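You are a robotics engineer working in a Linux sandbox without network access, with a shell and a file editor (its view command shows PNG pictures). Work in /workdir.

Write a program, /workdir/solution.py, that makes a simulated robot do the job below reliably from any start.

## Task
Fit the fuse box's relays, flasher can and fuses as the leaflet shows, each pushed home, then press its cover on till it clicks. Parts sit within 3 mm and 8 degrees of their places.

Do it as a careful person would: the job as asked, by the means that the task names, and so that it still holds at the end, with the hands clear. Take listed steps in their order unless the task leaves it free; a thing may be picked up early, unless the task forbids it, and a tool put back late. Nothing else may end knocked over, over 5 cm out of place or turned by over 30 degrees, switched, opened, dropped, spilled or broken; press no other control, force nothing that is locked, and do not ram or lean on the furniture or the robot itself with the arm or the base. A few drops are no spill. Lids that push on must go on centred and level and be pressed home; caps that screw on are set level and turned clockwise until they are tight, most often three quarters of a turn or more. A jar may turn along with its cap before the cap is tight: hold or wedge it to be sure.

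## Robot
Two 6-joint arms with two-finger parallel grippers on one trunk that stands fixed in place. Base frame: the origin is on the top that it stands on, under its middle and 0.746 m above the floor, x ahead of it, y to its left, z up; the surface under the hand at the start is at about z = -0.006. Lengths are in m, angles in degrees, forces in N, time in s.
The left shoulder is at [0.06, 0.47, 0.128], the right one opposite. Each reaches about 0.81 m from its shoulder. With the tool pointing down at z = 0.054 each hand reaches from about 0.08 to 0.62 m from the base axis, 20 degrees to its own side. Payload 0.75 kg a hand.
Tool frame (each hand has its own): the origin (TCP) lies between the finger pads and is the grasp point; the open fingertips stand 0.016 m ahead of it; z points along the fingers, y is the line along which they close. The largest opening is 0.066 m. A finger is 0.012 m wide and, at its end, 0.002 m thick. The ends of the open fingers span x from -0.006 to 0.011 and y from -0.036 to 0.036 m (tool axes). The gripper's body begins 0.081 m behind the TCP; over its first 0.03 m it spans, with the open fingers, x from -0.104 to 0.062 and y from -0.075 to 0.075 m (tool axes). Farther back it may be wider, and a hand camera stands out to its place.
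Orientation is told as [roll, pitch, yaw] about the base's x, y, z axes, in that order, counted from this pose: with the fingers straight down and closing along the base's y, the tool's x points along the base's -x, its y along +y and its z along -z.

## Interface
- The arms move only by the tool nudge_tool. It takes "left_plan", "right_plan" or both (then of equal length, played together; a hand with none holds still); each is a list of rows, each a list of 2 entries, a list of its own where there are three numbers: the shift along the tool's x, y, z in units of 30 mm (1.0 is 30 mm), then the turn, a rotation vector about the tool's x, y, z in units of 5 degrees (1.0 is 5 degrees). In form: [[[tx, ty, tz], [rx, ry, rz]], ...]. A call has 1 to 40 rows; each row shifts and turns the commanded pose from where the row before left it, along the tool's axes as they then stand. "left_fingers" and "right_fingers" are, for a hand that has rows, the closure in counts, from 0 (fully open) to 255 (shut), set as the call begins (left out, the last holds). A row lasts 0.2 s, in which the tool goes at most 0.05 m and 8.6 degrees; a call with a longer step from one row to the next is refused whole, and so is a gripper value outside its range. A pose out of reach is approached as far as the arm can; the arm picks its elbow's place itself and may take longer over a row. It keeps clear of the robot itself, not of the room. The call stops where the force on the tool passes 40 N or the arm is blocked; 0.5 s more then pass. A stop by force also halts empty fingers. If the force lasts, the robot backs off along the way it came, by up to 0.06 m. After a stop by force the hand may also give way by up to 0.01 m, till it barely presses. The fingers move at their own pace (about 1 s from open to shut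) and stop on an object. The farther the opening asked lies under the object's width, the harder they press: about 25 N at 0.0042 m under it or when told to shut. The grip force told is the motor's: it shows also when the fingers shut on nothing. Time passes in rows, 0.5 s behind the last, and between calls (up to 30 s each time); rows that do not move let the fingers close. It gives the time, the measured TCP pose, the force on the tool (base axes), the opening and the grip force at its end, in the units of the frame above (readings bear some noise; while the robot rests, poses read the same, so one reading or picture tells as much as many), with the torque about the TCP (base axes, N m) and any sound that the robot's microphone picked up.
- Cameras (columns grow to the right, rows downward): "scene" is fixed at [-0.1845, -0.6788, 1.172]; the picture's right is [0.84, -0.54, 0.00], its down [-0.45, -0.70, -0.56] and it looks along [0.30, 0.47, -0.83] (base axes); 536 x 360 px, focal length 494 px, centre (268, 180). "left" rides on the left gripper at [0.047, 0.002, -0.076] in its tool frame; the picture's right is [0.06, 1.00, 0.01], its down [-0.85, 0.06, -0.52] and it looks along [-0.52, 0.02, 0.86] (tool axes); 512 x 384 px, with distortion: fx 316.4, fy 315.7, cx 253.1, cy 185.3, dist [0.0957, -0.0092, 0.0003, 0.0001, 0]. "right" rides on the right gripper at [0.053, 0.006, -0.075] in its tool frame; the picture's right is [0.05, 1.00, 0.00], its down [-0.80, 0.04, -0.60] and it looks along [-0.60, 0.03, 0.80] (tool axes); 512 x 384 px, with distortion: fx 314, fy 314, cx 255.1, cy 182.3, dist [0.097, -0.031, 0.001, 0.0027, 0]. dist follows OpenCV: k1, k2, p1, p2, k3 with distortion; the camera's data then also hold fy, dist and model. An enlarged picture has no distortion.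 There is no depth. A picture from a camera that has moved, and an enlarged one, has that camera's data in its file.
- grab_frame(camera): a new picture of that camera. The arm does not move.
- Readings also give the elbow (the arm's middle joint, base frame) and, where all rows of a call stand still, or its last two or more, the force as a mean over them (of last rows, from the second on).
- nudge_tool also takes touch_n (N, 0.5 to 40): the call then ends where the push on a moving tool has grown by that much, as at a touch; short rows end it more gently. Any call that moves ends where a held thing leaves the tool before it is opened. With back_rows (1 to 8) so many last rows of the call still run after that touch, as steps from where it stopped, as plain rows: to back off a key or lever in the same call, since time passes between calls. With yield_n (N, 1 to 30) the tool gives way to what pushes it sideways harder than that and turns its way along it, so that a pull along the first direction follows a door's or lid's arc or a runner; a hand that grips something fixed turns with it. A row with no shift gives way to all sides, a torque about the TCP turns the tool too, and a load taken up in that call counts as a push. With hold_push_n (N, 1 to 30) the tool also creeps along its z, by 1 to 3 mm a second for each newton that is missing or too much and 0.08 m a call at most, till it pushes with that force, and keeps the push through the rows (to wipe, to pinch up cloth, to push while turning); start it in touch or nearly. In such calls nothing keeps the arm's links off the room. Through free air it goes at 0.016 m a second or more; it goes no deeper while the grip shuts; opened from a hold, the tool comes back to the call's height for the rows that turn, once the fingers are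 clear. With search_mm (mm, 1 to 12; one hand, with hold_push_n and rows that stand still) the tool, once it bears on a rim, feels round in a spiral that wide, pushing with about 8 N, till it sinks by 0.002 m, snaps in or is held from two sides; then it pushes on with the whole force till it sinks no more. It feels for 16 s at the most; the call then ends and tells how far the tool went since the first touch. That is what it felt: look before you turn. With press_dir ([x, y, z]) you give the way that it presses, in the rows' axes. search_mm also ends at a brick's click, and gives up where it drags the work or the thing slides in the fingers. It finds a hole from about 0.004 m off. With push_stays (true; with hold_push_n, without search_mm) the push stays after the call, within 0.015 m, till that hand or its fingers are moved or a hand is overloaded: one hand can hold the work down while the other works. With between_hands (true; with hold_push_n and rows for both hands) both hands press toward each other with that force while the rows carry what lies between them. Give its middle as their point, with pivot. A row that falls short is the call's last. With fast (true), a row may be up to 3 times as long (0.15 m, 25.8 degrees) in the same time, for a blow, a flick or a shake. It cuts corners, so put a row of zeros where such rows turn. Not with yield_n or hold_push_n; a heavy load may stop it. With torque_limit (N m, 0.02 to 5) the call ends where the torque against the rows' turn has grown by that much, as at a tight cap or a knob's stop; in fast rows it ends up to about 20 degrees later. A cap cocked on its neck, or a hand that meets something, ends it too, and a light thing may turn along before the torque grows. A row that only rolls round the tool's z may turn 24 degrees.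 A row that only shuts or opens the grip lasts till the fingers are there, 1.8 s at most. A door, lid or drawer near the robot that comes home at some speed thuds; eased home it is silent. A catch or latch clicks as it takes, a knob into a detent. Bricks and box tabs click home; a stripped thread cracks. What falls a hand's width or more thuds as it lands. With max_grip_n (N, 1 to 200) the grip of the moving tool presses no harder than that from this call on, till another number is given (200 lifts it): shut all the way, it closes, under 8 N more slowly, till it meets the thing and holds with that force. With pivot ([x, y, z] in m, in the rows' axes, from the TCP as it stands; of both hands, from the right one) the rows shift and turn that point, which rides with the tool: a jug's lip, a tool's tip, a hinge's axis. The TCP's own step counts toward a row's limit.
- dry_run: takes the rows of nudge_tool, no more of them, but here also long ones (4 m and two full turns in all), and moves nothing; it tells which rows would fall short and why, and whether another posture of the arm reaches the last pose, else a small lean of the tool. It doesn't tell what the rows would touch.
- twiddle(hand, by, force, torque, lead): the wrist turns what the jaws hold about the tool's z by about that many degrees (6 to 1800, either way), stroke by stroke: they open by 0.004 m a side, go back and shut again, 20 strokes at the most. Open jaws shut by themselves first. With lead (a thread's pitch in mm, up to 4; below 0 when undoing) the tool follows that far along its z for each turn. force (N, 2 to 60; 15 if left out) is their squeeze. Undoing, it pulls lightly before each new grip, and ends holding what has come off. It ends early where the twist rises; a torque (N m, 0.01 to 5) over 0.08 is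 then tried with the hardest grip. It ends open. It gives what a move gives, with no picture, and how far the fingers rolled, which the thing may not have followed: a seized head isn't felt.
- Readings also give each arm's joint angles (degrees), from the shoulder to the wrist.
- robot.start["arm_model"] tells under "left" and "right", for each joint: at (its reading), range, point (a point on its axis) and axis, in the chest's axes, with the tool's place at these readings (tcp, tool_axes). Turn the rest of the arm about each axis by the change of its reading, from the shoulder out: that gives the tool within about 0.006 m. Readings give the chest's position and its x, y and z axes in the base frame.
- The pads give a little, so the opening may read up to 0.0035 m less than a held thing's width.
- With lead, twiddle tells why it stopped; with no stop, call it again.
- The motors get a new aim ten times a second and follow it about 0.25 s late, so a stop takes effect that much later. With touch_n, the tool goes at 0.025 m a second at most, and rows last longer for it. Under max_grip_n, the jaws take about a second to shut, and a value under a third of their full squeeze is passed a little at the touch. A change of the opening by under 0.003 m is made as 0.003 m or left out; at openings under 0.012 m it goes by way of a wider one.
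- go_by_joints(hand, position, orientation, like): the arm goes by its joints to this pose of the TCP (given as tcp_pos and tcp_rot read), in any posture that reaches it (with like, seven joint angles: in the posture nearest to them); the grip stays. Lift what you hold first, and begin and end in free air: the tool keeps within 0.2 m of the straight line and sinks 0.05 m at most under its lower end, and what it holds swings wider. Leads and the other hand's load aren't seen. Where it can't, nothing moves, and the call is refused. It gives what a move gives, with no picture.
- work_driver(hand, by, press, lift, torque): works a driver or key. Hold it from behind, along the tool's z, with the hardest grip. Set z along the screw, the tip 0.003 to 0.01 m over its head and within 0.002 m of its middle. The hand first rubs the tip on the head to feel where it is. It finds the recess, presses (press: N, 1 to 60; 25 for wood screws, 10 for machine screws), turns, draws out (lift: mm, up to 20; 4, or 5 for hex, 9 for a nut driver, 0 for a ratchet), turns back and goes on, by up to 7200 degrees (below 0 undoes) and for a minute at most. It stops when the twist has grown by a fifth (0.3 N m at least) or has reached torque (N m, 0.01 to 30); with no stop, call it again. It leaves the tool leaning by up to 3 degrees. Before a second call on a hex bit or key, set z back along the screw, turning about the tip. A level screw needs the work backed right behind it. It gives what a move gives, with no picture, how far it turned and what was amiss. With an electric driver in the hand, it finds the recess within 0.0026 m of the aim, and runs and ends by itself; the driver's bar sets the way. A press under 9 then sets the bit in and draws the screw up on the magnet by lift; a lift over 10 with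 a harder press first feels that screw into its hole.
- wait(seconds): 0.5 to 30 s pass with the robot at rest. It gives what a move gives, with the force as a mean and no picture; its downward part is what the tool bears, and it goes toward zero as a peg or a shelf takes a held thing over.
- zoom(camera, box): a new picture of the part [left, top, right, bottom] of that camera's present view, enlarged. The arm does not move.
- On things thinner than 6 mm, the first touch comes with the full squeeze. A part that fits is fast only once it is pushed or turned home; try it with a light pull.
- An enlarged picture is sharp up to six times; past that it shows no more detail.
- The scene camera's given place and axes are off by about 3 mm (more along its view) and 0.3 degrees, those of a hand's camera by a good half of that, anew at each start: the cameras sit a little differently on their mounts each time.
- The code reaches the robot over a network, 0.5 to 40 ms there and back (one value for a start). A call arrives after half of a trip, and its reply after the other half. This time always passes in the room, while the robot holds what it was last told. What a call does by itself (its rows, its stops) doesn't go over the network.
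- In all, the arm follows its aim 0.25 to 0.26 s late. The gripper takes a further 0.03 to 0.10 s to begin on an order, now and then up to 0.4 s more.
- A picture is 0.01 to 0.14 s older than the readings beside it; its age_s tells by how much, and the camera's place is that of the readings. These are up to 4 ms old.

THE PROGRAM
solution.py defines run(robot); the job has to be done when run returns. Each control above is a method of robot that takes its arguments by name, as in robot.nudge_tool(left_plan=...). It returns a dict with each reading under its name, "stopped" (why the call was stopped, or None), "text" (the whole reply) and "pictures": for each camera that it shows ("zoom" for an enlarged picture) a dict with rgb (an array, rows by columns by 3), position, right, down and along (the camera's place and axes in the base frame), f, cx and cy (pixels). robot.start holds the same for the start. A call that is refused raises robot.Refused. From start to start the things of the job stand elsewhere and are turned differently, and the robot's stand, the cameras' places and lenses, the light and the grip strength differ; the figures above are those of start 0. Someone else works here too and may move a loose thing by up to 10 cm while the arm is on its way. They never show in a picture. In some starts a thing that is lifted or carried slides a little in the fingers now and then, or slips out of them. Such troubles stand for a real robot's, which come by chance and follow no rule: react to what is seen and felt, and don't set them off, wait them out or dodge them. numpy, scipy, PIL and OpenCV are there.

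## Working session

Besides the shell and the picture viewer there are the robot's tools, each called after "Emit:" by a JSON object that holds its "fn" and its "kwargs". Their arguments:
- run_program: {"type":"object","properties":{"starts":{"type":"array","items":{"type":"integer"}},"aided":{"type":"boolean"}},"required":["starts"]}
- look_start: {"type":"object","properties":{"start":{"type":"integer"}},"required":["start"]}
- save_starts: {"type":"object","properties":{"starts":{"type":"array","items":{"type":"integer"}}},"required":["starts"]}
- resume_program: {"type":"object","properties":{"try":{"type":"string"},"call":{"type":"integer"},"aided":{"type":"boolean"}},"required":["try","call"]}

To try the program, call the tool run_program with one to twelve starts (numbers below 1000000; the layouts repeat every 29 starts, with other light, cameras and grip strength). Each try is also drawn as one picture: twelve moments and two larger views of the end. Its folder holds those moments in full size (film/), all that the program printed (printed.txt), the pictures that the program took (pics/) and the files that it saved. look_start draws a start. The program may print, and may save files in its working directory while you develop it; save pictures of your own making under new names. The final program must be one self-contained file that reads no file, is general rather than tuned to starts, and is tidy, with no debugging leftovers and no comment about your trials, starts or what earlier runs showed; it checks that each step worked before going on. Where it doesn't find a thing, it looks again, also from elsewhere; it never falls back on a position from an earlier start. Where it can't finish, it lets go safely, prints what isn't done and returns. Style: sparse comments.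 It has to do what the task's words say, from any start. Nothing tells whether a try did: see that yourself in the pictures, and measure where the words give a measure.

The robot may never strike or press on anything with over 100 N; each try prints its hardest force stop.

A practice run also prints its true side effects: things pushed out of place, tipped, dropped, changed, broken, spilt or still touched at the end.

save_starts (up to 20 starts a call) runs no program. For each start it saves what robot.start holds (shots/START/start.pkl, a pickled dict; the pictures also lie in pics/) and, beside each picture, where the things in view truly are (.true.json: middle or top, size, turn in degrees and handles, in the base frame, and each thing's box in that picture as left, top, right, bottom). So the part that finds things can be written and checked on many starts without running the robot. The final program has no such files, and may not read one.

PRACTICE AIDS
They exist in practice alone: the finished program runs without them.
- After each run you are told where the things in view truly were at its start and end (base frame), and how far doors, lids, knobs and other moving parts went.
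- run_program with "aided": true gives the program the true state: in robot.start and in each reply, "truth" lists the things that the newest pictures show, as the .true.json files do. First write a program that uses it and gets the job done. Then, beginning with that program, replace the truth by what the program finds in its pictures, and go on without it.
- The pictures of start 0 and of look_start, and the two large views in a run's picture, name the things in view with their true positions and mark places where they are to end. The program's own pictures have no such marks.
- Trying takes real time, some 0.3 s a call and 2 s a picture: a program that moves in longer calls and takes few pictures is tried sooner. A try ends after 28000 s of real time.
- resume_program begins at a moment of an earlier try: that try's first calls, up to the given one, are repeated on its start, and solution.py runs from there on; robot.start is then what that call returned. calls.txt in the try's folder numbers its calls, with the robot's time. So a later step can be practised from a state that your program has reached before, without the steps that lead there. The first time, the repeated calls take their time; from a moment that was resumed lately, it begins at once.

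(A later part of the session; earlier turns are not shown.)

```bash
cd /workdir && cat src/e_room.py src/f_box.py
```

```text
# ---------------------------------------------------------------- getting about

MAST = np.array([(0, 0, 0.015, 0.05), (0, 0, 0.055, 0.034)]
                + [(-0.012 - 0.15 * t, 0, 0.095 + 0.47 * t, 0.023) for t in np.linspace(0, 1, 20)])
CLUTTER = 0.07  # height of the loose things on the table
MARGIN = 0.015


class Room:
    """What the arms have to keep clear of, and ways round it."""

    def __init__(self):
        self.table = 0.0
        self.back = 0.44  # until the leaflet is found, anything tall may stand behind this
        self.leaflet = None
        self.dice = np.random.default_rng(0)

    def clearance(self, arm, q, other=None):
        """Least distance of the arm, its fingertips aside, from the room, from itself and from the other arm."""
        balls, n = arm.balls(q), len(HAND_BALLS)
        x, y, z = np.moveaxis(balls, -1, 0)
        spheres = MAST if other is None else np.r_[MAST, np.c_[arm.other.balls(other), BALL_RADII]]
        gaps = (norm(balls[..., None, :] - spheres[:, :3]) - spheres[:, 3]).min(-1)
        rear = np.maximum(0.87 * (self.back - x) + 0.5 * (z - self.table), z - self.table - 0.27)
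        if self.leaflet is not None:
            gaps = np.minimum(gaps, distance_from(*self.leaflet, balls))
            rear = np.where(np.abs(y - self.leaflet[0][1, 3]) < 0.38, 1, rear)
        gaps = np.minimum(gaps, rear) - BALL_RADII
        low = z[..., 3:-2] - BALL_RADII[3:-2] - self.table - CLUTTER / 2
        own = norm(balls[..., :n, None, :] - balls[..., None, -7:, :]) - BALL_RADII[:n, None] - BALL_RADII[-7:]
        return np.min([gaps.min(-1), low.min(-1), own.min((-1, -2))], axis=0)

    def headroom(self, arm, q):
        """Height of the fingertips and their load over the loose things."""
        _, wrist, axes = chain(arm.side, q + arm.offsets)
        return wrist[..., 2] + axes[..., 2, 2] * (HAND + TIP[2] + (arm.load.hang if arm.load else 0)) - self.table - CLUTTER

    def travel(self, arm, goal, gap=None):
        """Moves by the joints, straight if that is clear and else by way of other postures."""
        def room(q):
            return np.minimum(self.clearance(arm, q, arm.other.q), self.headroom(arm, q) + MARGIN)

        def clear(a, b):
            path = np.linspace(a, b, 3 + int(np.abs(a - b).max() / 2.5))
            allowed = [room(end) - 0.003 + 0.0005 * np.abs(path - end).max(1) for end in (arm.q, goal)]
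            return np.all(room(path) >= np.minimum(np.min(allowed, axis=0), MARGIN))

        if self.clearance(arm, goal, arm.other.q) < min(self.clearance(arm, goal), MARGIN) - 1e-6 and not arm.other.load:
            self.park(arm.other)
        for attempt in range(400):
            spread = min(attempt / 40, 1.5) * np.array([15, 12, 12, 10, 15, 40])
            lift = min(attempt, 8) * np.array([0, -1.5, 0, 0, 1.5, 0])
            vias = [arm.q + t * (goal - arm.q) + lift + spread * self.dice.normal(size=6)
                    for t in ((), (0.5,), (0.15, 0.85))[attempt and 2 - attempt % 2]]
            route = [arm.q, *np.clip(np.reshape(vias, (-1, 6)), JOINT_LOW, JOINT_HIGH), goal]
            if all(clear(a, b) for a, b in zip(route, route[1:])):
                ease = min(0.3, 2.0 / max(np.abs(goal - route[-2])[:3].max(), 1))
                if attempt > 4: log("travel attempts", attempt)  #dbg
                return arm.steer(route[1:-1] + [goal + ease * (route[-2] - goal), goal], gap)
            if attempt == 12 and not arm.other.load and not self.parked(arm.other):
                self.park(arm.other)
        raise Trouble(f"no clear way for the {arm.side} arm")

    def above(self, arm, T, hang=0.0):
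        """A pose over T that clears the loose things, leaning outward if the arm needs that to reach it."""
        tip = apply(T, TIP)
        rise = shift(Z * max(self.table + CLUTTER + hang + 0.005 - tip[2], 0.04))
        outward = unit(np.cross(tip - SHOULDER[arm.side], Z))
        poses = [rise @ turn(outward * lean, tip) @ T for lean in (0, 5, 10, 15, 20, -5, -10, -20)]
        return next((P for P in poses if within_range(arm.joints(P))), None)

    def strain(self, arm, poses):
        """How awkward these tool poses are for an arm: 0 is easy, infinite is impossible."""
        q = np.array([arm.joints(T) for T in poses if T is not None])
        if len(q) < len(poses) or not within_range(q) or np.ptp(q, axis=0).max() > 60:
            return np.inf
        room = self.clearance(arm, q).min()
        edge = np.minimum(q - JOINT_LOW, JOINT_HIGH - q).min(0)
        return np.inf if room < 0.002 else 2 * max(1 - room / 0.025, 0) + np.clip(1 - edge / [5, 5, 20, 5, 8, 8], 0, 1).sum()

    def rest(self, arm):
        side = np.sign(SHOULDER[arm.side][1])
        return arm.joints(pose(rot(Z * -30 * side) @ DOWN, (0.26, 0.35 * side, 0.22)))

    def parked(self, arm):
        return np.abs(arm.q - self.rest(arm))[:5].max() < 8

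    def park(self, arm):
        if not self.parked(arm):
            goal = self.rest(arm)
            goal[5] = np.clip(arm.q[5], -100, 100)
            self.travel(arm, goal, None if arm.load else WIDE)

    def viewpoints(self, arm, target, distance, sights, spot=-0.2):
        """Clear postures in which the camera sees the target along one of these lines of sight."""
        ray = arm.mount[:3, :3] @ unit([0, spot, 1])
        found = []
        for sight, yaw in itertools.product(sights, range(0, 360, 20)):
            axes = swing(-Z, sight) @ rot(Z * yaw) @ DOWN @ swing(ray, Z)
            q = arm.joints(pose(axes, target - axes @ (arm.mount[:3, 3] + ray * distance)))
            if within_range(q) and abs(q[3]) < 80:
                found.append(q)
        found = np.reshape(found, (-1, 6))
        return found[(self.clearance(arm, found) > 2 * MARGIN) & (self.headroom(arm, found) > 0.01)]

    def visit(self, arm, target, distances, sights, spot=-0.2):
        """Goes to the nearest such posture; False where there is none."""
        for distance in distances:
            found = self.viewpoints(arm, target, distance, sights, spot)
            if len(found):
                self.travel(arm, found[norm((found - arm.q) * [1, 1, 1, 1, 1, 0.5]).argmin()], WIDE)
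                return True
        return False


def sight_lines(tilts, headings=range(0, 360, 45)):
    return [rot(Z * h) @ rot(-Y * tilt) @ -Z for tilt in tilts for h in (headings if tilt else [0])]


# ---------------------------------------------------------------- the box, and the arms' true geometry

class Box:
    def __init__(self):
        self.T = self.seen = None
        self.scale, self.fitted = 0.96, {}

    def shape(self, spacing=4.0):
        return box_shape(self.scale, self.fitted, spacing)

    def seat(self, seat):
        return self.seen @ shift((-Z * LEDGE if seat == COVER else np.r_[SEATS[seat], 0]) * self.scale * MM)

    def corners(self):
        return apply(self.T, np.array(list(itertools.product((-107, 107), (-51, 51), (-30, 0)))) * self.scale * MM)

    def block(self):
        return self.T @ shift(-Z * 0.002 * (1 if self.fitted else 14)), np.array([107, 51, 30]) * self.scale * MM

    def search(self, view, middle, table):
        """The best fit anywhere within 0.2 m of a place."""
        deck = shift(np.r_[middle[:2], table + BOX_HEIGHT * self.scale * MM])
        coarse, fine = self.shape(9), self.shape()
        plan = view.facing(deck, (0.3, 0.3), 900)
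        poses = [shift(Z * dz) @ deck @ turn(Z * yaw) for yaw in range(0, 360, 4) for dz in (-0.012, 0.012)]
        guesses = [T for _, T, _ in slide(plan, coarse, poses, 0.2, 0.003, 6)]
        return max((refine(view, fine, T @ turn(Z * flip), belief(0.03, 5), 0.006, rounds=7)
                    for T in guesses for flip in (0, 180)), key=lambda fit: fit.score)

    def match(self, view, reach, turns=(0,), prior=belief(0.02, 4)):
        """The best fit near the place where the box is thought to be."""
        shape = self.shape()
        guesses = [T for _, T, _ in slide(view, shape, [self.T @ turn(Z * yaw) for yaw in turns], reach, 0.002, 3)]
        guesses += [guesses[0] @ shift(X * x * self.scale) for x in (-0.021, 0.021)] if reach > 0.01 else [self.T]
        return max((refine(view, shape, T, prior, 0.004, self.T, 6) for T in guesses), key=lambda fit: fit.score)

    def place(self, T):
        self.T, self.seen = pose(rot(Z * heading(T[:, 0])), np.r_[T[:2, 3], self.T[2, 3]]), T

    def follow(self, view, reach=0.008):
        """Updates the box's pose from a picture; False if it isn't about where it was."""
        fit = self.match(view, reach, (-2, 0, 2), belief([0.003, 0.003, 0.001], [0.2, 0.2, 1.5]))
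        show(view, [(self.shape(), fit.T)], f"box {fit.score:.2f} n{len(fit.support)} {dv(fit.T, self.T).round(1)}")  #dbg
        found = fit.score > 0.55 and len(fit.support) > 25
        if found:
            self.place(fit.T)
        return found


def fit_fingers(arm, view, prior):
    """Where an arm's fingers are in a picture, in that arm's tool frame."""
    view = view.within(arm.tool)
    view.hidden, view.channels = 0 * view.hidden, {}
    shape = finger_shape(arm.gap)
    guess = slide(view, shape, [np.eye(4)], 0.005, 0.0005, 1)[0][1]
    return refine(view, shape, guess, prior, 0.001, anchor=np.eye(4))


class Calibration:
    """Finds joint offsets, camera mounts and the box's pose and size from views of the box and the fingers."""

    def __init__(self, arms, box):
        self.arms, self.box, self.first = arms, box, box.T
        self.sightings, self.fingers = [], []
        self.x = np.zeros(7 + 12 * len(arms))
        self.spread = np.r_[[100] * 3, 0.1, 0.1, 30, 3, np.tile([3] * 6 + [2] * 3 + [0.25] * 3, len(arms))]

    def unpack(self, x):
        level = pose(rot(Z * heading(self.first[:, 0])), self.first[:3, 3])
        arms = {arm: (v[:6], arm.bracket @ pose(rot(v[9:]), v[6:9] * MM)) for arm, v in zip(self.arms, x[7:].reshape(-1, 12))}
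        return shift(x[:3] * MM) @ level @ turn(x[3:6]), 0.96 + x[6] / 100, arms

    def misfit(self, x):
        T, scale, arms = self.unpack(x)
        rows = []
        for arm, q, seen in self.sightings:
            offsets, mount = arms[arm]
            found = forward(arm.side, q + offsets) @ mount @ pose(seen, seen[:3, 3] * scale)
            rows.append(deviation(found, T) / np.repeat([0.6 * MM, 0.005], 3))
        for arm, seen in self.fingers:
            rows.append(deviation(seen, inv(arms[arm][1]), TIP) / [0.5 * MM, 0.4 * MM, 1.5 * MM, 0.02, 0.02, 0.006])
        return np.array(rows)

    def add(self, arm, view, fit):
        seen = inv(view.camera) @ fit.T
        self.sightings.append((arm, arm.q, pose(seen, seen[:3, 3] / self.box.scale)))
        fingers = fit_fingers(arm, view, belief(0.002, 0.3))
        if fingers.score > 0.6 and len(fingers.support) > 70:
            self.fingers.append((arm, inv(arm.mount) @ fingers.T))
        for robust in (0, 1, 1):
            rows = self.misfit(self.x)
            weight = 1 / np.sqrt(1 + robust * (rows ** 2).sum(1, keepdims=True) / 25)
            J = np.array([((self.misfit(self.x + d) - rows) * weight).ravel() / 0.01 for d in np.eye(len(self.x)) * 0.01])
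            self.x -= np.linalg.solve(J @ J.T + np.diag(self.spread ** -2.0), J @ (rows * weight).ravel() + self.x / self.spread ** 2)
        self.box.T, self.box.scale, arms = self.unpack(self.x)
        for arm, (offsets, mount) in arms.items():
            arm.offsets, arm.mount = offsets.copy(), mount


def find_box(room, arms, box):
    """Looks for the box with the free hands; gives the arm, the view and the fit."""
    spots = [(0.24, -0.07), (0.24, 0.1), (0.24, -0.25), (0.12, 0.0), (0.38, -0.1), (0.36, 0.2), (0.15, 0.25), (0.12, -0.2)]
    for x, y in spots if box.T is None else [box.T[:2, 3], *spots]:
        arm, target = arms[bool(y < 0)], np.array([x, y, room.table])
        arm = arm.other if arm.load else arm
        if box.T is not None:
            room.park(arm.other)
        if room.visit(arm, target, (0.36, 0.32, 0.28), sight_lines((0, 15)), -0.15):
            view = arm.look()
            fit = box.search(view, target, room.table)
            show(view, [(box.shape(), fit.T)], f"find box {fit.score:.2f}")  #dbg
            if fit.score > 0.6 and len(fit.support) > 100:
                return arm, view, fit
    raise Trouble("the fuse box wasn't found")


def calibrate(room, arms, box):
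    arm, view, fit = find_box(room, arms, box)
    box.T = fit.T
    calibration = Calibration(arms, box)
    calibration.add(arm, view, fit)
    for arm in (arm, arm.other):
        room.park(arm.other)
        pool = np.vstack([room.viewpoints(arm, box.T[:3, 3], d, sight_lines((0, 25, 45)), -0.25) for d in (0.2, 0.25, 0.31)])
        traits = np.c_[pool[:, :5] * [2, 1, 0.7, 1, 1], 35 * np.cos(np.radians(pool[:, 5])), 35 * np.sin(np.radians(pool[:, 5]))]
        chosen = [norm(traits - traits.mean(0)).argmin()]
        while len(chosen) < min(13, len(pool)):
            chosen.append(norm(traits[:, None] - traits[chosen]).min(1).argmax())
        good = 0
        for k in chosen[:1] + sorted(chosen[1:8], key=lambda k: pool[k, 5]) + chosen[8:]:
            room.travel(arm, pool[k], WIDE)
            view = arm.look(np.r_[box.corners(), apply(arm.tool, [Y * 0.04, -Y * 0.04])], 0.03 if good < 2 else 0.008)
            fit = box.match(view, 0.06, range(-12, 13, 3)) if good < 2 else box.match(view, 0.015, (-2, 0, 2))
            show(view, [(box.shape(), fit.T)], f"calib {fit.score:.2f} {np.array(apart(fit.T, box.T)) * [1000, 1]}")  #dbg
            if fit.score > 0.62:
                calibration.add(arm, view, fit)
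                good += 1
            if good == 8:
                break
        if good < 4:
            raise Trouble(f"the {arm.side} hand's camera doesn't make out the box")
    box.seen = box.T
    room.table = box.T[2, 3] - BOX_HEIGHT * box.scale * MM
    log("calib", calibration.x[:7], calibration.x[7:19], calibration.x[19:], "rms", calibration.misfit(calibration.x)[:len(calibration.sightings)].std(0), len(calibration.fingers), calibration.misfit(calibration.x)[len(calibration.sightings):].std(0), "box", box.T[:3, 3] * 1000, heading(box.T[:, 0]), box.scale, room.table)  #dbg
```

```bash
cd /workdir && cat src/g_part.py src/h_leaflet.py src/i_find.py
```

```text
# ---------------------------------------------------------------- parts

def grasp(point, approach, closing):
    """The tool pose with the fingertips at a point."""
    return pose(np.c_[np.cross(closing, approach), closing, approach], point) @ shift(-TIP)


class Part:
    """T is its pose where it lies. In a hand, held is its pose in the tool frame and end is where it is held from."""

    def __init__(self, kind, scale):
        self.kind, self.unit, self.shape = kind, scale * MM, part_shape(kind, scale)
        self.hang = 0.05 if kind == "cover" else 0.025
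        self.colour = self.T = self.held = self.end = None
        self.across = Y if kind == "cover" else X
        self.score = self.tries = 0

    @property
    def middle(self):
        return apply(self.T, self.shape.centre)

    @property
    def foot(self):
        return apply(self.T, self.shape.hull)[:, 2].min()

    def block(self):
        low, high = self.shape.hull.min(0), self.shape.hull.max(0)
        return self.T @ shift((low + high) / 2), (high - low) / 2

    def width(self, closing):
        if abs(closing[2]) > 0.7:
            return self.unit * (HEIGHT[self.kind] + BLADE)
        return self.unit * (14 if self.kind == "cover" else 6.8 if self.kind == "fuse" and abs(closing[0]) > 0.7 else 28)

    def corners(self, T):
        return apply(T, self.shape.hull)

    def grasps(self, end):
        """Tool poses in the part's frame that hold it from its 'head', its 'foot', its 'side' or by its 'length'."""
        height = HEIGHT[self.kind]
        if end == "head":
            ways = [(Z * (height - (13 if self.kind == "cover" else 11)), -Z, self.across)]
        elif end == "foot":
            ways = [(Z * (height - 16), Z, self.across)]
        else:
            middle, depth = {"fuse": (9.5, 3.9), "relay": (12.5, 4), "can": (16, 4)}[self.kind]
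            point = Z * middle if end == "side" else Z * (height - BLADE) / 2 + np.cross(Z, self.across) * 3
            ways = [(point + way * depth, way, np.cross(Z, way) if end == "side" else Z) for way in (-self.across, self.across)]
        return [grasp(point * self.unit, approach, sign * closing) for point, approach, closing in ways for sign in (1, -1)]

    def upper_end(self):
        """The end that faces up where it lies; this settles across which faces a hand takes it over."""
        up = self.T[2, :3]
        if abs(up[2]) > 0.7:
            return "head" if up[2] > 0 else "foot"
        self.across = rot(Z * (heading(up) if self.kind == "can" else 90 * round(heading(up) / 90))) @ X
        return "side"

    def resting(self, R, place):
        """The pose with these axes on a level surface, with the middle over a place on it."""
        return pose(R, place - Z * ((self.shape.hull - self.shape.centre) @ R[2]).min()) @ shift(-self.shape.centre)

    def attitudes(self, effort):
        """Ways in which the part may lie: the usual one, all level ones, or any."""
        if effort > 1:
            return Rotation.random(1200, random_state=0).as_matrix()
        lying = rot(Y * {"fuse": 87, "relay": 90, "can": 92}[self.kind])
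        ways = [(lying, 360), (lying @ rot(Z * 90), 360), (np.eye(3), 180), (rot(X * 180), 180)][:4 if effort else 1]
        return [rot(Z * yaw) @ R for R, period in ways for yaw in range(0, period, 8)]

    def find_blades(self, view, fit):
        """The can's outline doesn't tell how it is rolled, so its blades are tried all round."""
        fits = [refine(view, self.shape, fit.T @ turn(Z * roll), belief(0.0003, [0.5, 0.5, 8], fit.T), 0.001, rounds=2)
                for roll in range(-84, 91, 12) if self.kind == "can"]
        best = max([fit] + fits, key=lambda other: other.share([BLADES]))
        return best if best.share([BLADES]) > max(0.35, fit.share([BLADES]) + 0.05) else fit


# ---------------------------------------------------------------- the leaflet

SHEET, PLAN, PLAN_SCALE = np.array([210, 149.5, 0]), np.array([151.5, -83, 0]), 0.42
LEAN = 60


def rectangle(shape, middle, half, **marks):
    for out, along in ((X * half[0], Y * half[1]), (Y * half[1], X * half[0])):
        for sign in (-1, 1):
            shape.edge(middle + sign * out - along, middle + sign * out + along, Z, Z, **marks)


def sheet_shape():
    shape = Shape(1, 10)
    rectangle(shape, 0, SHEET)
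    rectangle(shape, PLAN, np.array([107, 51]) * PLAN_SCALE, spacing=3)
    for x in (-101, 0, 101):
        shape.edge((x, -142, 0), (x, 118, 0), Z, Z, spacing=15)
    shape.edge((-202, -12, 0), (202, -12, 0), Z, Z, spacing=15)
    return shape.done(np.zeros(3))


def plan_shape():
    """The finished box as the leaflet draws it from above."""
    shape = Shape(PLAN_SCALE, 4)
    rectangle(shape, 0, (107, 51), spacing=8)
    rectangle(shape, 0, (35, 7))
    for x, y in SEATS[5:]:
        rectangle(shape, np.array([x, y, 0]), (4.5, 14.6))
    return shape.done(np.zeros(3))


def find_sheet(view, spot):
    shape, guesses = sheet_shape(), []
    for yaw in range(-35, 36, 5):
        plane = pose(rot(Z * (yaw - 90)) @ rot(X * LEAN), spot)
        poses = [shift((spot - view.camera[:3, 3]) * (k - 1)) @ plane for k in np.geomspace(0.65, 1.4, 24)]
        guesses += slide(view.facing(plane, (0.55, 0.3), 600), shape, poses, 0.33, 0.005, 2)
    guesses = sorted(guesses, key=lambda guess: -guess[0])[:5]
    return max((refine(view, shape, T, belief(0.05, [2, 2, 5]), 0.006) for _, T, _ in guesses), key=lambda fit: fit.score)


def mean_colour(view, points):
    uv = view.project(points)
    seen = view.shows(uv)
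    return np.median(sample(view.rgb, uv)[seen], axis=0) if seen.mean() > 0.6 else None


def hue(rgb):
    """Hue (degrees) and saturation of a colour."""
    return cv2.cvtColor(np.float32([[rgb]]), cv2.COLOR_RGB2HSV)[0, 0, :2]


def read_plan(view, T):
    """The kind and colour of the part in each seat; None if the drawing can't be read."""
    def colour(middle, offsets):
        points = np.add(middle, list(offsets))
        return mean_colour(view, apply(T, np.c_[points, 0 * points[:, 0]] * PLAN_SCALE * MM))

    ring = [(s * r * a, s * r * b) for s in (-1, 1) for r in (10, 11, 12) for a, b in ((1, 0), (0, 1))]
    paper = colour((0, 0), itertools.product(range(-90, 91, 15), (-62, 62)))
    deck = colour((0, 0), itertools.product((-85, -70, -55, 55, 70, 85), (-3, 0, 3)))
    sides = [colour(seat, ring) for seat in SEATS[:5]]
    corners = [colour(seat, itertools.product((-12.3, -11.7, 11.7, 12.3), repeat=2)) for seat in SEATS[:5]]
    fuses = [colour(seat, itertools.product((-1.5, 0, 1.5), range(-10, 11, 2))) for seat in SEATS[5:]]
    if any(c is None for c in [paper, deck] + sides + corners + fuses) or min(hue(c / paper)[1] for c in fuses) < 0.25:
        return None
    plan = []
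    for side, corner in zip(sides, corners):
        light = side.sum() > deck.sum()
        plan.append(("can" if light and 2 * corner.sum() < (side + deck).sum() else "relay", side / paper))
    return plan + [("fuse", c / paper) for c in fuses]


def read_leaflet(room, arms):
    for y in (-0.15, -0.3, 0.0, 0.15, -0.22, -0.08, -0.42, 0.3):
        arm, spot = arms[y < 0.1], np.array([0.63, y, room.table + 0.12])
        if not room.visit(arm, spot, (0.48, 0.43, 0.38), sight_lines((52, 60), (-15, 0, 15)), -0.15):
            continue
        view = arm.look()
        sheet, eye = find_sheet(view, spot), view.camera[:3, 3]
        show(view, [(sheet_shape(), sheet.T)], f"sheet {sheet.score:.2f}")  #dbg
        if sheet.score < 0.65:
            continue
        scale = (room.table - eye[2]) / (apply(sheet.T, -Y * SHEET * MM)[2] - eye[2])
        frame = pose(sheet.T, eye + scale * (sheet.T[:3, 3] - eye))
        middle = apply(frame, PLAN * scale * MM)
        for arm, headings in itertools.product((arm, arm.other), ((-10, 0, 10), (-30, 30))):
            if room.visit(arm, middle, (0.4, 0.45, 0.35), sight_lines((45, 55), headings), -0.2):
                view = arm.look(middle, 0.055)
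                eye = view.camera[:3, 3]
                fit = track(view, plan_shape(), pose(frame, eye + (middle - eye) / scale), belief(0.015, 3), 0.015)
                show(view, [(plan_shape(), fit.T)], f"plan {fit.score:.2f}")  #dbg
                plan = read_plan(view, fit.T) if fit.score > 0.65 else None
                if plan:
                    room.leaflet = frame @ shift(-Z * 0.06), SHEET * scale * MM + Z * 0.06
                    log("plan", [(k[0], *(hue(c) * [1, 100]).astype(int).tolist(), int(c.max() * 100)) for k, c in plan])  #dbg
                    return plan
    raise Trouble("the leaflet couldn't be read")


# ---------------------------------------------------------------- finding the loose parts

CELLS = np.array(list(itertools.product(np.arange(0.03, 0.62, 0.025), np.arange(-0.6, 0.61, 0.025))))


class Missing(Trouble):
    """A part is nowhere to be seen."""


def outlooks(room, arm, cells):
    """Random clear postures that look down, and which places on the table the camera sees from each."""
    toward = -np.sign(SHOULDER[arm.side][1])
    low, high = np.array([(-50, -40, 30, -45, 40, -170), (100, 45, 140, 45, 120, 170)])
    pool = room.dice.uniform(low, high, (6000, 6)) * [toward, 1, 1, 1, 1, 1]
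    _, wrist, axes = chain(arm.side, pool + arm.offsets)
    eyes = wrist + axes @ (arm.mount[:3, 3] + Z * HAND)
    fit = (np.abs(eyes[:, 2] - room.table - 0.32) < 0.05) & ((axes @ arm.mount[:3, :3] @ unit([0, -0.25, 1]))[:, 2] < -0.85)
    pool = pool[fit][room.clearance(arm, pool[fit]) > 2 * MARGIN][:300]
    view = View(arm.lens, arm.mount)
    for sign in (-1, 1):
        view.hide(finger_corners(WIDE, sign).reshape(-1, 3) * MM, 0.008)
    posts = np.r_[MAST[:12], [np.r_[SHOULDER[side][:2], z, 0.07] for side in SHOULDER for z in (0.03, 0.1)]]
    seen = []
    for q in pool:
        view.camera = forward(arm.side, q + arm.offsets) @ arm.mount
        sight = unit(cells - view.camera[:3, 3])
        miss = norm(np.cross(sight[:, None], posts[:, :3] - view.camera[:3, 3])) - posts[:, 3]
        seen.append(view.shows(view.project(cells), 32) & (sight[:, 2] < -0.72) & (miss.min(1) > 0.01))
    return [(arm, q, mask) for q, mask in zip(pool, seen)]


def survey(room, arms, cells, weights):
    """Yields an arm at one posture after another until its camera has faced all of these places."""
    cells = np.c_[cells, np.full(len(cells), room.table)]
    pool, unseen = [item for arm in arms for item in outlooks(room, arm, cells)], np.ones(len(cells), bool)
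    while pool:
        arm, q, seen = max(pool, key=lambda item: weights[item[2] & unseen].sum() / (500 + norm(item[1] - item[0].q)))
        if not (seen & unseen).any():
            return
        unseen &= ~seen
        room.park(arm.other)
        room.travel(arm, q, WIDE)
        yield arm


def disc(radius):
    grid = np.arange(-radius, radius + 1)
    return (np.hypot(grid[:, None], grid) <= radius).astype(np.uint8)


def peaks(strength, least, radius):
    """Pixels of the local maxima, the highest first."""
    v, u = np.nonzero((strength > least) & (strength == cv2.dilate(strength, disc(radius))))
    return np.c_[u, v][np.argsort(-strength[v, u])]


def from_above(view, level, pixels):
    return view.facing(shift(np.r_[view.camera[:2, 3], level]), (0.4, 0.4), pixels)


def blobs(plan):
    """How much something of about a part's size stands out from all that is around it, in a view from above."""
    seen, rgb = plan.hidden == 0, plan.rgb.copy()
    rgb[~seen] = np.median(rgb[seen], axis=0)
    tone = np.log(cv2.medianBlur(rgb, 5).astype(np.float32) + 25)
    tone -= 0.35 * tone.mean(2, keepdims=True)
    contrast = []
    for angle in range(0, 360, 20):
        ring = [np.roll(tone, (rot(Z * angle)[:2, 0] * r).round().astype(int), (0, 1)) for r in (8, 11, 14, 17)]
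        contrast.append(np.max([norm(tone - outside) for outside in ring], axis=0))
    strength = cv2.morphologyEx(np.sort(contrast, axis=0)[:3].mean(0), cv2.MORPH_OPEN, disc(2))
    return cv2.GaussianBlur(strength, (0, 0), 2.5) * cv2.erode(1 - plan.hidden, disc(6))


def find_cover(view, table, scale):
    """Looks for the cover's dark handle, and for the edges of its glass around that."""
    cover = Part("cover", scale)
    level = table + cover.shape.centre[2]
    plan = from_above(view, level, 400)
    tone, yaws, bars = plan.tone.mean(2), range(0, 180, 8), []
    for yaw in yaws:
        def at(x, y):
            return np.roll(tone, ((rot(Z * yaw) @ [x, y, 0])[1::-1] * [0.4, -0.4]).round().astype(int), (0, 1))
        around = [at(x, y) for x in range(-40, 41, 20) for y in (-19, 19)] + [at(-46, 0), at(46, 0)]
        bars.append(np.sort(around, axis=0)[:3].mean(0) - np.max([at(x, 0) for x in range(-24, 25, 8)], axis=0))
    for u, v in peaks(np.max(bars, axis=0) * cv2.erode(1 - plan.hidden, disc(8)), 0.2, 12)[:4]:
        T = pose(rot(Z * yaws[np.argmax([bar[v, u] for bar in bars])]), plan.on_level([u, v], level))
        fit = track(view, cover.shape, T @ shift(-cover.shape.centre), belief([0.01, 0.01, 0.002], [0.5, 0.5, 8]), 0.012,
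                    [Z * angle for angle in range(-12, 13, 3)])
        if fit.share([BODY]) > 0.65 and fit.share([GLASS]) > 0.52 and (fit.tags == GLASS).sum() > 35:
            show(view, [(cover.shape, fit.T)], f"cover {fit.share([BODY]):.2f} {fit.share([GLASS]):.2f}")  #dbg
            cover.T, cover.score = fit.T, fit.score
            return cover


def colour_of(view, part):
    """The colour of a part's body where it has no glare, against the brightness of its surroundings."""
    mask, body = np.zeros_like(view.hidden), part.shape.corners[part.kind == "can"]
    body = apply(part.T, body.mean(0) + 0.85 * (body - body.mean(0)))
    cv2.fillConvexPoly(mask, cv2.convexHull(view.project(body).astype(np.int32)), 1)
    pixels = cv2.blur(view.rgb, (3, 3))[mask > view.hidden].astype(float)
    return pixels[np.argsort(pixels.min(1))[:len(pixels) // 2 + 1]].mean(0) / np.percentile(view.rgb.max(2), 75)


def identify(view, place, kind, scale, table, effort):
    """A part of this kind in the pose that best fits the picture at a place; None if it isn't one."""
    part, fits, spot = Part(kind, scale), [], view.project(place)
    standing = [rot(Z * yaw) for yaw in range(0, 180, 8)]
    cases = [(part.attitudes(effort), 0), (standing, (FOAM - BLADE) * part.unit)]
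    cases += [(part.attitudes(1), height) for height in (0.022, 0.045) if effort]
    for attitudes, height in cases:
        poses = [part.resting(R, Z * (table + height)) for R in attitudes]
        poses = [shift(view.on_level(spot, apply(T, part.shape.centre)[2]) * [1, 1, 0]) @ T for T in poses]
        for _, T, start in slide(view, part.shape, poses, 0.02, 0.0012, 6 if effort > 1 else 2):
            middle = apply(T, part.shape.centre)
            T = shift(view.on_level(view.project(middle), apply(start, part.shape.centre)[2]) - middle) @ T
            prior = belief(0.02, 10) if effort else belief([0.01, 0.01, 0.002], [3, 3, 10])
            fits.append(refine(view, part.shape, T, prior, 0.002, rounds=4))
    fit = max(fits, key=lambda fit: fit.support.sum() / (len(view.outline(part.shape, fit.T)[0]) + 20))
    if fit.score < 0.5 or len(fit.support) < 0.8 * len(view.outline(part.shape, fit.T)[0]):
        return None
    fit = part.find_blades(view, fit)
    part.T, part.score = fit.T, fit.score
    part.colour = colour_of(view, part)
    vivid = np.ptp(part.colour) > 0.16 + 0.25 * part.colour.max()
    marked = fit.share([BLADES, LABEL]) > 0.4 or np.isin(fit.tags, [BLADES, LABEL]).sum() < 10 or fit.T[2, 2] > 0.9 and kind != "relay"
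    log("   ", kind, fit.score, fit.share([BLADES]), fit.share([LABEL]), part.colour, vivid, marked)  #dbg
    return part if fit.score > 0.53 and marked and vivid == (kind == "fuse") else None


def mismatch(wanted, part):
    kind, colour = wanted
    if kind != part.kind:
        return np.inf
    if kind == "fuse":
        return (wrap(hue(part.colour)[0] - hue(colour)[0]) / (22 if wrap(hue(colour)[0] - 25) ** 2 < 45 ** 2 else 45)) ** 2
    return (np.log(part.colour.mean() / (0.7 * colour.mean())) / 1.2) ** 2 if kind == "relay" else 0


class Stock:
    """The loose parts that have been seen, and which seat each is for."""

    def __init__(self, room, arms, box, plan):
        self.room, self.arms, self.box, self.plan = room, arms, box, plan
        self.parts, self.rejected, self.lost_near = [], [], None
        self.bare = np.zeros(len(CELLS), bool)

    def wanted(self):
        return [seat for seat in range(len(self.plan)) if seat not in self.box.fitted]

    def assign(self, first=None):
        """The part for each empty seat that has one; the seat named is served first, with the part tried least."""
        seats = self.wanted()
        misfit = np.array([[mismatch(self.plan[seat], part) for part in self.parts] for seat in seats])
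        extra = np.array([[(seat == first) * 0.03 * (min(part.tries, 3) - 4) - part.score for part in self.parts] for seat in seats])
        pairs = zip(*linear_sum_assignment(np.where(misfit < 1, misfit + extra, 100)))
        return {seats[row]: self.parts[column] for row, column in pairs if misfit[row, column] < 1}

    def missing(self):
        return {self.plan[seat][0] for seat in set(self.wanted()) - set(self.assign())}

    def add(self, part):
        self.parts = [other for other in self.parts if norm((other.middle - part.middle)[:2]) > 0.015] + [part]

    def remove(self, part, lost_near=None):
        self.parts, self.lost_near = [other for other in self.parts if other is not part], lost_near

    def known(self, view, arm, place, effort):
        """Whether the line of sight to a place meets something that needn't be looked at more closely."""
        eye = view.camera[:3, 3]
        line = place + unit(eye - place) * np.arange(0, 0.1, 0.005)[:, None]
        blocks = [self.room.leaflet] + [self.box.block()] * (effort == 0) + [part.block() for part in self.parts if part.kind != "cover"]
        balls = np.r_[MAST, np.c_[arm.other.balls(arm.other.q), BALL_RADII], np.c_[arm.balls(arm.q), BALL_RADII][-7:]]
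        return (min(distance_from(*block, line).min() for block in blocks) < 0.002
                or (norm(np.cross(unit(place - eye), balls[:, :3] - eye)) < balls[:, 3]).any()
                or any(norm(place - other) < 0.015 for other in self.rejected)
                or norm(CELLS - place[:2]).min() > 0.05 or unit(place - eye)[2] > -0.66)

    def note_bare(self, plan, level):
        usual = np.median(plan.tone[plan.hidden == 0], axis=0)
        plain = (norm(plan.tone - usual) < 0.25) & (plan.hidden == 0) & (np.ptp(usual) > 0.2)
        uv = plan.project(np.c_[CELLS, np.full(len(CELLS), level)])
        self.bare |= plan.shows(uv) & (sample(cv2.erode(plain.astype(np.uint8), disc(22)), uv) > 0)

    def scan(self, arm, effort, centre, radius):
        view, level = arm.look(), self.room.table + 0.008
        plan = from_above(view, level, 500)
        self.note_bare(plan, level)
        cover = "cover" in self.missing() and find_cover(view, self.room.table, self.box.scale)
        if cover:
            self.add(cover)
        for place in plan.on_level(peaks(blobs(plan), 0.13 if effort else 0.2, 8), level):
            kinds = self.missing() - {"cover"}
            if not kinds or norm(place[:2] - centre) > radius + 0.03 or self.known(view, arm, place, effort):
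                continue
            close = arm.look(place, 0.042)
            found = [identify(close, place, kind, self.box.scale, self.room.table, effort) for kind in kinds]
            part = max(filter(None, found), key=lambda part: part.score, default=None)
            show(close, [(part.shape, part.T)] if part else [], f"{part.kind} {part.score:.2f} {part.middle * 1000} hue {hue(part.colour)[0]:.0f} {part.colour.mean():.2f}" if part else f"none {place * 1000}")  #dbg
            if part and not any(norm(part.T[:3, 3] - self.box.seat(seat)[:3, 3]) < 0.012 and part.T[2, 2] > 0.9 for seat in self.box.fitted):
                self.add(part)
            elif close.hidden.mean() < 0.1:
                self.rejected.append(place)

    def search(self, centre, stages):
        """Looks round a place, farther and harder in stages, until every empty seat has its part."""
        TAG[0] = "search"  #dbg
        for radius, effort in stages:
            if self.missing():
                log("search", centre, radius, effort, self.missing())  #dbg
                self.rejected, away = [], norm(CELLS - centre)
                for arm in survey(self.room, self.arms, CELLS[away < radius], 1 / (0.3 * min(radius, 1) + away[away < radius]) ** 3):
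                    self.scan(arm, effort, centre, radius)
                    if not self.missing():
                        break

    def part_for(self, seat):
        near, self.lost_near = self.lost_near, None
        if near is not None:
            self.search(near[:2], ((0.15, 1), (0.22, 1), (0.15, 2), (1, 1)))
        elif seat not in self.assign(seat):
            self.search(self.box.T[:2, 3], ((1, 0), (1, 1), (0.5, 2)))
        if seat not in self.assign(seat):
            raise Missing(f"no {self.plan[seat][0]} was found")
        return self.assign(seat)[seat]
```

```bash
cd /workdir && cat src/j_hands.py src/dev.py src/t5.py
```

```text
# ---------------------------------------------------------------- handling

class Lost(Trouble):
    """A thing isn't where it was."""


class Hands:
    """Picks parts up, passes them from hand to hand until one holds them by the head, and pushes them home."""

    def __init__(self, room, arms, box):
        self.room, self.arms, self.box = room, arms, box

    def seating(self, arm, seat, held):
        """The easier way round to set a part that is held so into a seat: its strain and its yaw."""
        def strain(yaw):
            T = self.box.seat(seat) @ turn(Z * yaw) @ inv(held)
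            return self.room.strain(arm, [T, shift(Z * 0.04) @ T, self.room.above(arm, T, 0.03)])
        return min((strain(yaw), yaw) for yaw in (0, 180))

    def routes(self, part, seat):
        """The effort left from each (arm, end held), and the end to be taken next."""
        ends = ("head", "foot", "side")
        left = {(arm, end): (np.inf, None) for arm in self.arms for end in ends}
        for arm in self.arms:
            left[arm, "head"] = self.seating(arm, seat, inv(part.grasps("head")[0]))[0], None
        for _, (arm, end), then in itertools.product(range(3), list(left), ends):
            effort = left[arm.other, then][0] + (1.2 if "side" in (end, then) else 1.6)
            if then != end and effort < left[arm, end][0]:
                left[arm, end] = effort, then
        return left

    def next_end(self, routes, arm, end, approach):
        """Effort and end for the other hand, given the direction (in the part) from which this one holds."""
        if end != "side":
            return routes[arm, end]
        return min((routes[arm.other, then][0] + 1.2, then) for then, sign in (("head", 1), ("foot", -1))
                   if sign * approach[2] > -0.25)

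    def plan_pick(self, part, seat):
        end, routes, options = part.upper_end(), self.routes(part, seat), []
        tilts = (0, 12, -12, 25, -25, 38, -38, 50, -50)[:9 if end == "side" else 5]
        for arm, base, tilt, lean in itertools.product(self.arms, part.grasps(end), tilts, (0, 5, -5)):
            grip = base @ turn(Y * tilt, TIP) @ turn(X * lean, TIP)
            T = self.off_table(part.T @ grip, part)
            if T[2, 2] > -0.5:
                continue
            if end == "head" and routes[arm, end][1] is None or part.kind == "cover":
                effort, then = self.seating(arm, seat, inv(grip))[0], None
            else:
                effort, then = self.next_end(routes, arm, end, grip[:3, 2])
            effort += abs(tilt) / 35 + abs(lean) / 5 + 0.2 * (grip[2, 0] * (1 if then == "head" else -1) < -0.5)
            if effort < min(options, default=(np.inf,))[0]:
                before = T @ shift(-Z * 0.025)
                effort += self.room.strain(arm, [T, before, self.room.above(arm, before, part.hang)])
                options.append((effort, len(options), arm, grip))
        effort, _, arm, grip = min(options, default=(np.inf,) * 4)
        if effort == np.inf:
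            raise Trouble(f"no hand can take the {part.kind} where it lies")
        log("plan", arm.side, end, effort, grip[:3, 2], grip[:3, 0], {(a.side[0], e): (round(v[0], 1), v[1]) for (a, e), v in routes.items() if e == "head"})  #dbg
        return arm, grip

    def off_table(self, T, part):
        lowest = apply(T, np.r_[finger_corners(0.03, 1)[0], finger_corners(0.03, -1)[0]] * MM)[:, 2].min()
        return shift(Z * max(part.corners(part.T)[:, 2].min() + 0.6 * MM - lowest, 0)) @ T

    def move_in(self, arm, T, tolerance):
        """Glides to a pose, and once more if it came to rest too far off."""
        for _ in range(3):
            arm.glide(T, 0.05)
            rep(arm, T, "  in")  #dbg
            if np.all(np.abs(deviation(inv(T) @ arm.tool, np.eye(4), TIP)[:3]) < np.array(tolerance) * MM):
                break

    def grip(self, arm, part, T, end):
        """Shuts the fingers on a part that is at T; they centre it and turn it square."""
        arm.fingers(0)
        held = inv(arm.tool) @ T
        closing = np.cross(Z, part.across) if end == "side" else part.across
        if not -0.0045 < arm.gap - part.width(closing) < 0.003:
            raise Trouble(f"the {arm.side} hand missed the {part.kind}")
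        closing = held[:3, :3] @ closing
        held = turn(rotvec(swing(closing * np.sign(closing[1]), Y)), TIP) @ held
        part.held, part.end = shift(-Y * apply(held, Z * apply(inv(held), TIP)[2])[1]) @ held, end
        arm.load, arm.other.load = part, None

    def feel(self, arm):
        part = arm.load
        if arm.gap < part.width(part.held[1, :3]) * 0.5:
            arm.load = None
            raise Lost(f"the {part.kind} slipped out of the {arm.side} hand")

    def check_hold(self, arm, prior=belief([0.001, 0.0005, 0.001], [1.5, 2, 1])):
        """Measures how the part sits in the fingers; gives how far its foot has shifted."""
        self.feel(arm)
        part = arm.load
        view = arm.look(part.corners(arm.tool @ part.held), 0.008).within(arm.tool)
        fit = refine(view, part.shape, part.held, prior, 0.002)
        slid = track(view, part.shape, part.held, belief([0.006, 0.0007, 0.006], [3, 15, 2]), 0.008,
                     [Y * angle for angle in range(-24, 25, 6)])
        show(view, [(part.shape, fit.T), (part.shape, slid.T)][:1 + (slid.score > fit.score + 0.06)], f"own {fit.score:.2f} {slid.score:.2f} {dv(fit.T, part.held).round(1)} {dv(slid.T, part.held).round(1)}")  #dbg
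        fit = slid if slid.score > fit.score + 0.06 else fit
        if fit.score < 0.3:
            raise Trouble(f"the {part.kind} can't be made out in the {arm.side} hand")
        moved, part.held = apart(fit.T, part.held)[0], fit.T
        return moved

    def pick(self, part, seat):
        TAG[0] = "pick"  #dbg
        arm, grip = self.plan_pick(part, seat)
        opening = part.width(grip[:3, 1]) + 0.014
        before = self.off_table(part.T @ grip, part) @ shift(-Z * 0.025)
        self.room.travel(arm, arm.joints(self.room.above(arm, before)), opening + 0.01)
        for reach in (0.012, 0.004):
            view = arm.look(part.corners(part.T), 0.006 + reach)
            fit = track(view, part.shape, part.T, belief([0.005, 0.005, 0.002], [1.5, 1.5, 4]), reach, (-4 * Z, 0 * Z, 4 * Z))
            show(view, [(part.shape, fit.T)], f"pre {fit.score:.2f} {dv(fit.T, part.T, part.shape.centre).round(1)}")  #dbg
            if fit.score < 0.45:
                raise Lost(f"the {part.kind} isn't where it lay")
            part.T = fit.T
            T = self.off_table(part.T @ grip, part)
            if reach > 0.01:
                arm.glide(T @ shift(-Z * 0.025), gap=opening)
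        self.move_in(arm, T, (2, 3, 1.2 if part.kind == "fuse" else 2.5))
        self.grip(arm, part, part.T, part.upper_end())
        arm.glide(T @ shift(-Z * 0.025))
        self.rise(arm)
        self.feel(arm)
        return arm

    def rise(self, arm, gap=None):
        T = self.room.above(arm, arm.tool, arm.load.hang if arm.load else 0.0)
        if T is None:
            arm.steer([arm.q - [0, 12, 0, 0, 0, 0]], gap)
        else:
            arm.glide(T, 0.13, gap)

    def plan_meeting(self, giver, end):
        """Where to hold the part out, and the other hand's grip on it."""
        part, taker, options = giver.load, giver.other, []
        toward = -Y * np.sign(SHOULDER[giver.side][1])
        for grip in part.grasps(end):
            a, b = part.held[2, :3], grip[:3, 2]
            line = unit(a - b)
            down = unit(np.cross(line, np.cross(a + b + 0.01 * grip[:3, 0], line)))
            base = np.c_[-Z, toward, np.cross(-Z, toward)] @ np.c_[down, line, np.cross(down, line)].T
            rolls = range(0, 360, 30) if norm(a + b) < 0.5 else (0, 25, -25)
            for z, x, roll in itertools.product((0.115, 0.15, 0.19, 0.24), (0.26, 0.32), rolls):
                H = pose(rot(Y * roll) @ base, (x, 0, self.room.table + z))
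                effort = 8 * z + abs(x - 0.26) * 4 + norm(a + b) * abs(wrap(roll)) / 100
                if effort < min(options, default=(np.inf,))[0]:
                    for arm, T in ((giver, H @ inv(part.held)), (taker, H @ grip)):
                        effort += self.room.strain(arm, [T, T @ shift(-Z * 0.06)]) + 0.25 * (1 - T[2, 0])
                        effort += abs(arm.joints(T)[5] - arm.q[5]) / 1000
                    options.append((effort, len(options), H, grip))
        effort, _, H, grip = min(options)
        if effort == np.inf:
            raise Trouble("the hands can't meet")
        log("meet", end, effort, H[:3, 3], giver.joints(H @ inv(part.held)), taker.joints(H @ grip), self.room.clearance(taker, taker.joints(H @ grip), giver.joints(H @ inv(part.held))))  #dbg
        return H, grip

    def hand_over(self, giver, end):
        TAG[0] = "hand"  #dbg
        part, taker = giver.load, giver.other
        H, grip = self.plan_meeting(giver, end)
        self.room.travel(giver, giver.joints(H @ inv(part.held)))
        self.feel(giver)
        self.room.travel(taker, taker.joints(H @ grip @ shift(-Z * 0.06)), part.width(grip[:3, 1]) + 0.018)
        self.check_hold(giver, belief([0.002, 0.0005, 0.0015], [2, 4, 1.5]))
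        H = giver.tool @ part.held
        taker.glide(H @ grip @ shift(-Z * 0.03))
        view = taker.look(part.corners(H))
        fit = track(view, part.shape, H, belief(0.001, 1), 0.006)
        show(view, [(part.shape, fit.T)], f"taker {fit.score:.2f} {dv(fit.T, H, part.shape.centre).round(1)}")  #dbg
        H = fit.T if fit.score > 0.45 else H
        self.feel(giver)
        self.move_in(taker, H @ grip, (2, 2, 1.5))
        opening = giver.gap + 0.014
        self.grip(taker, part, H, end)
        giver.fingers(opening)
        giver.glide(giver.tool @ shift(-Z * 0.06))
        self.feel(taker)
        view = giver.look(part.corners(taker.tool @ part.held), 0.008).within(taker.tool)
        prior = belief([0.002, 0.002, 0.002], [2, 4, 15 if part.kind == "can" else 2])
        fit = track(view, part.shape, part.held, prior, 0.005, (-6 * Y, 0 * Y, 6 * Y))
        show(view, [(part.shape, fit.T)], f"giver {fit.score:.2f} {fit.share([BLADES]):.2f} {dv(fit.T, part.held, part.shape.centre).round(1)}")  #dbg
        if fit.score > 0.45:
            part.held = turn(rotvec(fit.T @ inv(part.held)), TIP) @ part.held
        return taker

    def bring(self, arm, seat):
        """Passes the part on until a hand holds it ready for its seat; gives that arm."""
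        part = arm.load
        for _ in range(4):
            effort, end = self.next_end(self.routes(part, seat), arm, part.end, part.held[2, :3])
            if end is None or effort == np.inf or part.kind == "cover":
                break
            arm = self.hand_over(arm, end)
        return arm

    def set_in(self, arm, seat):
        """Lowers the part until its blades, or the cover's rim, have entered; gives the tool's pose for home."""
        TAG[0] = "insert"  #dbg
        part, cover = arm.load, seat is None
        strain, yaw = self.seating(arm, seat, part.held)
        if strain == np.inf or part.end != "head":
            raise Trouble(f"the {arm.side} hand can't reach the seat")

        def over(height, nudge=(0, 0)):
            return self.box.seat(seat) @ shift(np.r_[nudge, height]) @ turn(Z * yaw) @ inv(part.held)

        entry = (LEDGE if cover else BLADE) * part.unit
        self.room.travel(arm, arm.joints(self.room.above(arm, over(0.03), part.hang)))
        self.feel(arm)
        view = arm.look(self.box.corners())
        view.hide(part.corners(arm.tool @ part.held), 0.003)
        if not self.box.follow(view) and not cover:
            raise Lost("the box isn't where it stood")
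        for nudge in np.array([(0, 0), (0, 0), (1.3, 0), (-1.3, 0), (0, 1.5), (0, -1.5)]) * MM:
            self.check_hold(arm)
            if deviation(arm.tool, over(0))[2] > 0.055:
                arm.glide(over(0.045, nudge))
            arm.glide(over(entry + 0.004, nudge), 0.05)
            rep(arm, over(entry + 0.004, nudge), "  low")  #dbg
            self.check_hold(arm)
            foot = apply(part.held, -Z * (0 if cover else entry))
            arm.trim(over(entry - 0.0005, nudge), foot, (0.4 * MM, 0.2) if cover else (0.6 * MM, 1.5))
            drop = deviation(over(entry - 0.005), arm.tool, foot)[2] / levers(arm.side, arm.q + arm.offsets, foot)[2, 1]
            arm.steer([arm.q + np.degrees(drop) * t * np.eye(6)[1] for t in (0.3, 0.6, 0.8, 1)], free=False)
            log("  entered", dv(arm.tool, over(0), foot), arm.force)  #dbg
            self.feel(arm)
            if deviation(arm.tool, over(0), foot)[2] > entry - 0.0025:
                arm.press(shift(-Z * 0.001) @ arm.tool, 4, foot)
                log("  again", dv(arm.tool, over(0), foot), arm.force)  #dbg
            if deviation(arm.tool, over(0), foot)[2] < entry - 0.0025:
                return over(0)
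            arm.glide(shift(Z * 0.015) @ arm.tool)
        raise Trouble(f"the {part.kind} doesn't enter its seat")

    def push_home(self, arm, home):
        """Presses harder and harder until the tool has stopped sinking; gives its height and whether it clicked."""
        point = apply(arm.load.held, np.zeros(3)) if arm.load else TIP
        start, clicked, force = arm.tool, False, 8
        height = first = deviation(start, home, point)[2]
        for _ in range(12):
            force = min(force + np.clip(32 - arm.force[2], -3, 6), 36)
            reply = arm.press(shift(Z * (height - first - 0.001)) @ start, force, point)
            clicked |= "click" in reply["text"].lower()
            sunk, height = height - deviation(arm.tool, home, point)[2], deviation(arm.tool, home, point)[2]
            log("  push", force, dv(arm.tool, home, point), arm.force, arm.gap, clicked)  #dbg
            if sunk < 0.4 * MM and arm.force[2] > (20 if clicked else 29):
                break
        arm.press(arm.tool, 1, point)
        return height, clicked

    def let_go(self, arm):
        arm.relax(arm.gap + 0.008)
        arm.load = None
        arm.glide(arm.tool @ shift(-Z * 0.02), 0.05)
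        self.rise(arm, WIDE)


import pickle, time, os
np.set_printoptions(suppress=True, linewidth=250, precision=2)
MOVES, VIEWS, TAG, SHOWN, CALLS = [], [], [""], [0], [0, 0.0]
def log(*a):
    with open("log.txt", "a") as f: print(f"[{CALLS[0]} {CALLS[1]:.0f}s]", *[round(x, 4) if isinstance(x, float) else x for x in a], file=f)
def keep_view(arm, view, picture):
    view.number = CALLS[0]
    VIEWS.append(dict(n=CALLS[0], tag=TAG[0], side=arm.side, jpg=cv2.imencode(".png", view.rgb)[1], f=picture["f"], cx=picture["cx"], cy=picture["cy"], camera=view.camera, hidden=np.packbits(view.hidden), tool=arm.tool, other=arm.other.tool, gap=arm.gap, ogap=arm.other.gap, truth=LAST.get("truth")))
def show(view, items, text="", marks=()):
    k = 1.5
    im = cv2.resize(view.rgb[..., ::-1].copy(), None, fx=k, fy=k, interpolation=cv2.INTER_CUBIC)
    im = (255 * (im / 255.) ** 0.7).astype(np.uint8)
    for (shape, T), col in zip(items, [(0, 255, 0), (0, 0, 255), (255, 255, 0), (255, 0, 255)] * 9):
        uv = view.outline(shape, T)[2]
        for u in (uv[view.shows(uv)] + 0.5) * k - 0.5:
            cv2.circle(im, tuple(np.round(u * 16).astype(int).tolist()), 14, col, -1, cv2.LINE_AA, 4)
    for m in marks: cv2.circle(im, tuple((view.project(m) * k).astype(int).tolist()), 14, (255, 0, 255), 1)
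    text = f"{getattr(view, 'number', '')} {text}"
    cv2.putText(im, text, (3, 20), 0, 0.7, (0, 0, 0), 4); cv2.putText(im, text, (3, 20), 0, 0.7, (0, 255, 255), 2)
    SHOWN[0] += 1; cv2.imwrite(f"v{SHOWN[0]:03d}.jpg", im); log(f"v{SHOWN[0]:03d}", text)
LAST = {}
class Counted:
    def __init__(self, robot): self.robot = robot; self.start = robot.start; self.Refused = robot.Refused
    def __getattr__(self, name):
        def call(**kw):
            CALLS[0] += 1; r = getattr(self.robot, name)(**kw); CALLS[1] = r.get("clock", CALLS[1]); LAST.clear(); LAST.update(r)
            for line in r["text"].splitlines():
                if "sound" in line.lower() or "microphone" in line.lower(): log("SOUND", line)
            return r
        return call
def dump():
    pickle.dump(dict(moves=MOVES, views=VIEWS), open("data.pkl", "wb")); log("cpu", time.process_time())
def devrun(job):
    def run(robot):
        try: job(Counted(robot))
        except BaseException:
            import traceback; log(traceback.format_exc()); raise
        finally: dump()
    return run


def load_state(robot,path):
    S=pickle.load(open(path,'rb')); arms=[]
    for side,(o,m,b,aim,lens) in zip(('left','right'),S['arms']):
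        a=Arm.__new__(Arm); a.robot,a.side,a.offsets,a.mount,a.bracket,a.aim,a.lens,a.load=robot,side,o,m,b,aim,lens,None; a.bias=np.zeros(6); arms.append(a)
    arms[0].other,arms[1].other=arms[1],arms[0]; r=robot.wait(seconds=0.5)
    for a in arms: a.read(r)
    room,box=Room(),Box(); box.T,box.scale=S['box']; box.seen=box.T; room.table=S['table']; box.fitted=S.get('fitted',{})
    return arms,room,box,S
def save_state(arms,room,box,name='state.pkl',**more):
    pickle.dump(dict(box=(box.T,box.scale),fitted=box.fitted,table=room.table,arms=[(a.offsets,a.mount,a.bracket,a.aim,a.lens) for a in arms],calls=CALLS[0],**more),open(name,'wb')); log('saved',name)
def dv(A,B,p=(0,0,0)): return deviation(A,B,p)*np.repeat([1000,57.3],3)
def rep(arm,T,t): log(t,arm.side,'err',dv(arm.tool,T,TIP),'F',arm.force,'lag',arm.aim-arm.q,'gap',arm.gap)


def seek(room,box,arms,kind,xy):
    A=arms[xy[1]<0]; part=Part(kind,box.scale); place=np.r_[xy,room.table]; TAG[0]='seek'
    room.visit(A,place,(0.25,0.3),sight_lines((0,15)),0)
    v=A.look(place+Z*0.02,0.06); g=slide(v,part.shape,part.resting_poses(place,range(0,360,6),False),0.015,0.001,5)
    f=max((refine(v,part.shape,T,belief([.01,.01,.002],[1,1,10]),0.002) for _,T,_ in g),key=lambda f:f.score); part.T=f.T; show(v,[(part.shape,f.T)],f'find {f.score:.2f} {apply(f.T,part.shape.centre)*1000}')
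    return part
def run(robot):
    arms,room,box,S=load_state(robot,'/workdir/runs/014_start9/state.pkl'); room.back=0.5; H=Hands(room,arms,box)
    for kind,xy,seat in (('relay',(0.379,-0.27),0),('relay',(0.284,-0.336),4),('can',(0.204,-0.294),3),('fuse',(0.055,0.093),5),('fuse',(0.161,-0.147),13),('fuse',(0.451,-0.003),6),('cover',(0.363,0.014),None)):
        part=seek(room,box,arms,kind,xy); A=H.bring(H.pick(part,seat),seat); save_state(arms,room,box,f'state{seat}.pkl',held=part.held)
        log('home',H.push_home(A,H.set_in(A,seat))); H.let_go(A)
        if seat is not None: box.fitted[seat]=kind
        box.follow(A.look())
```

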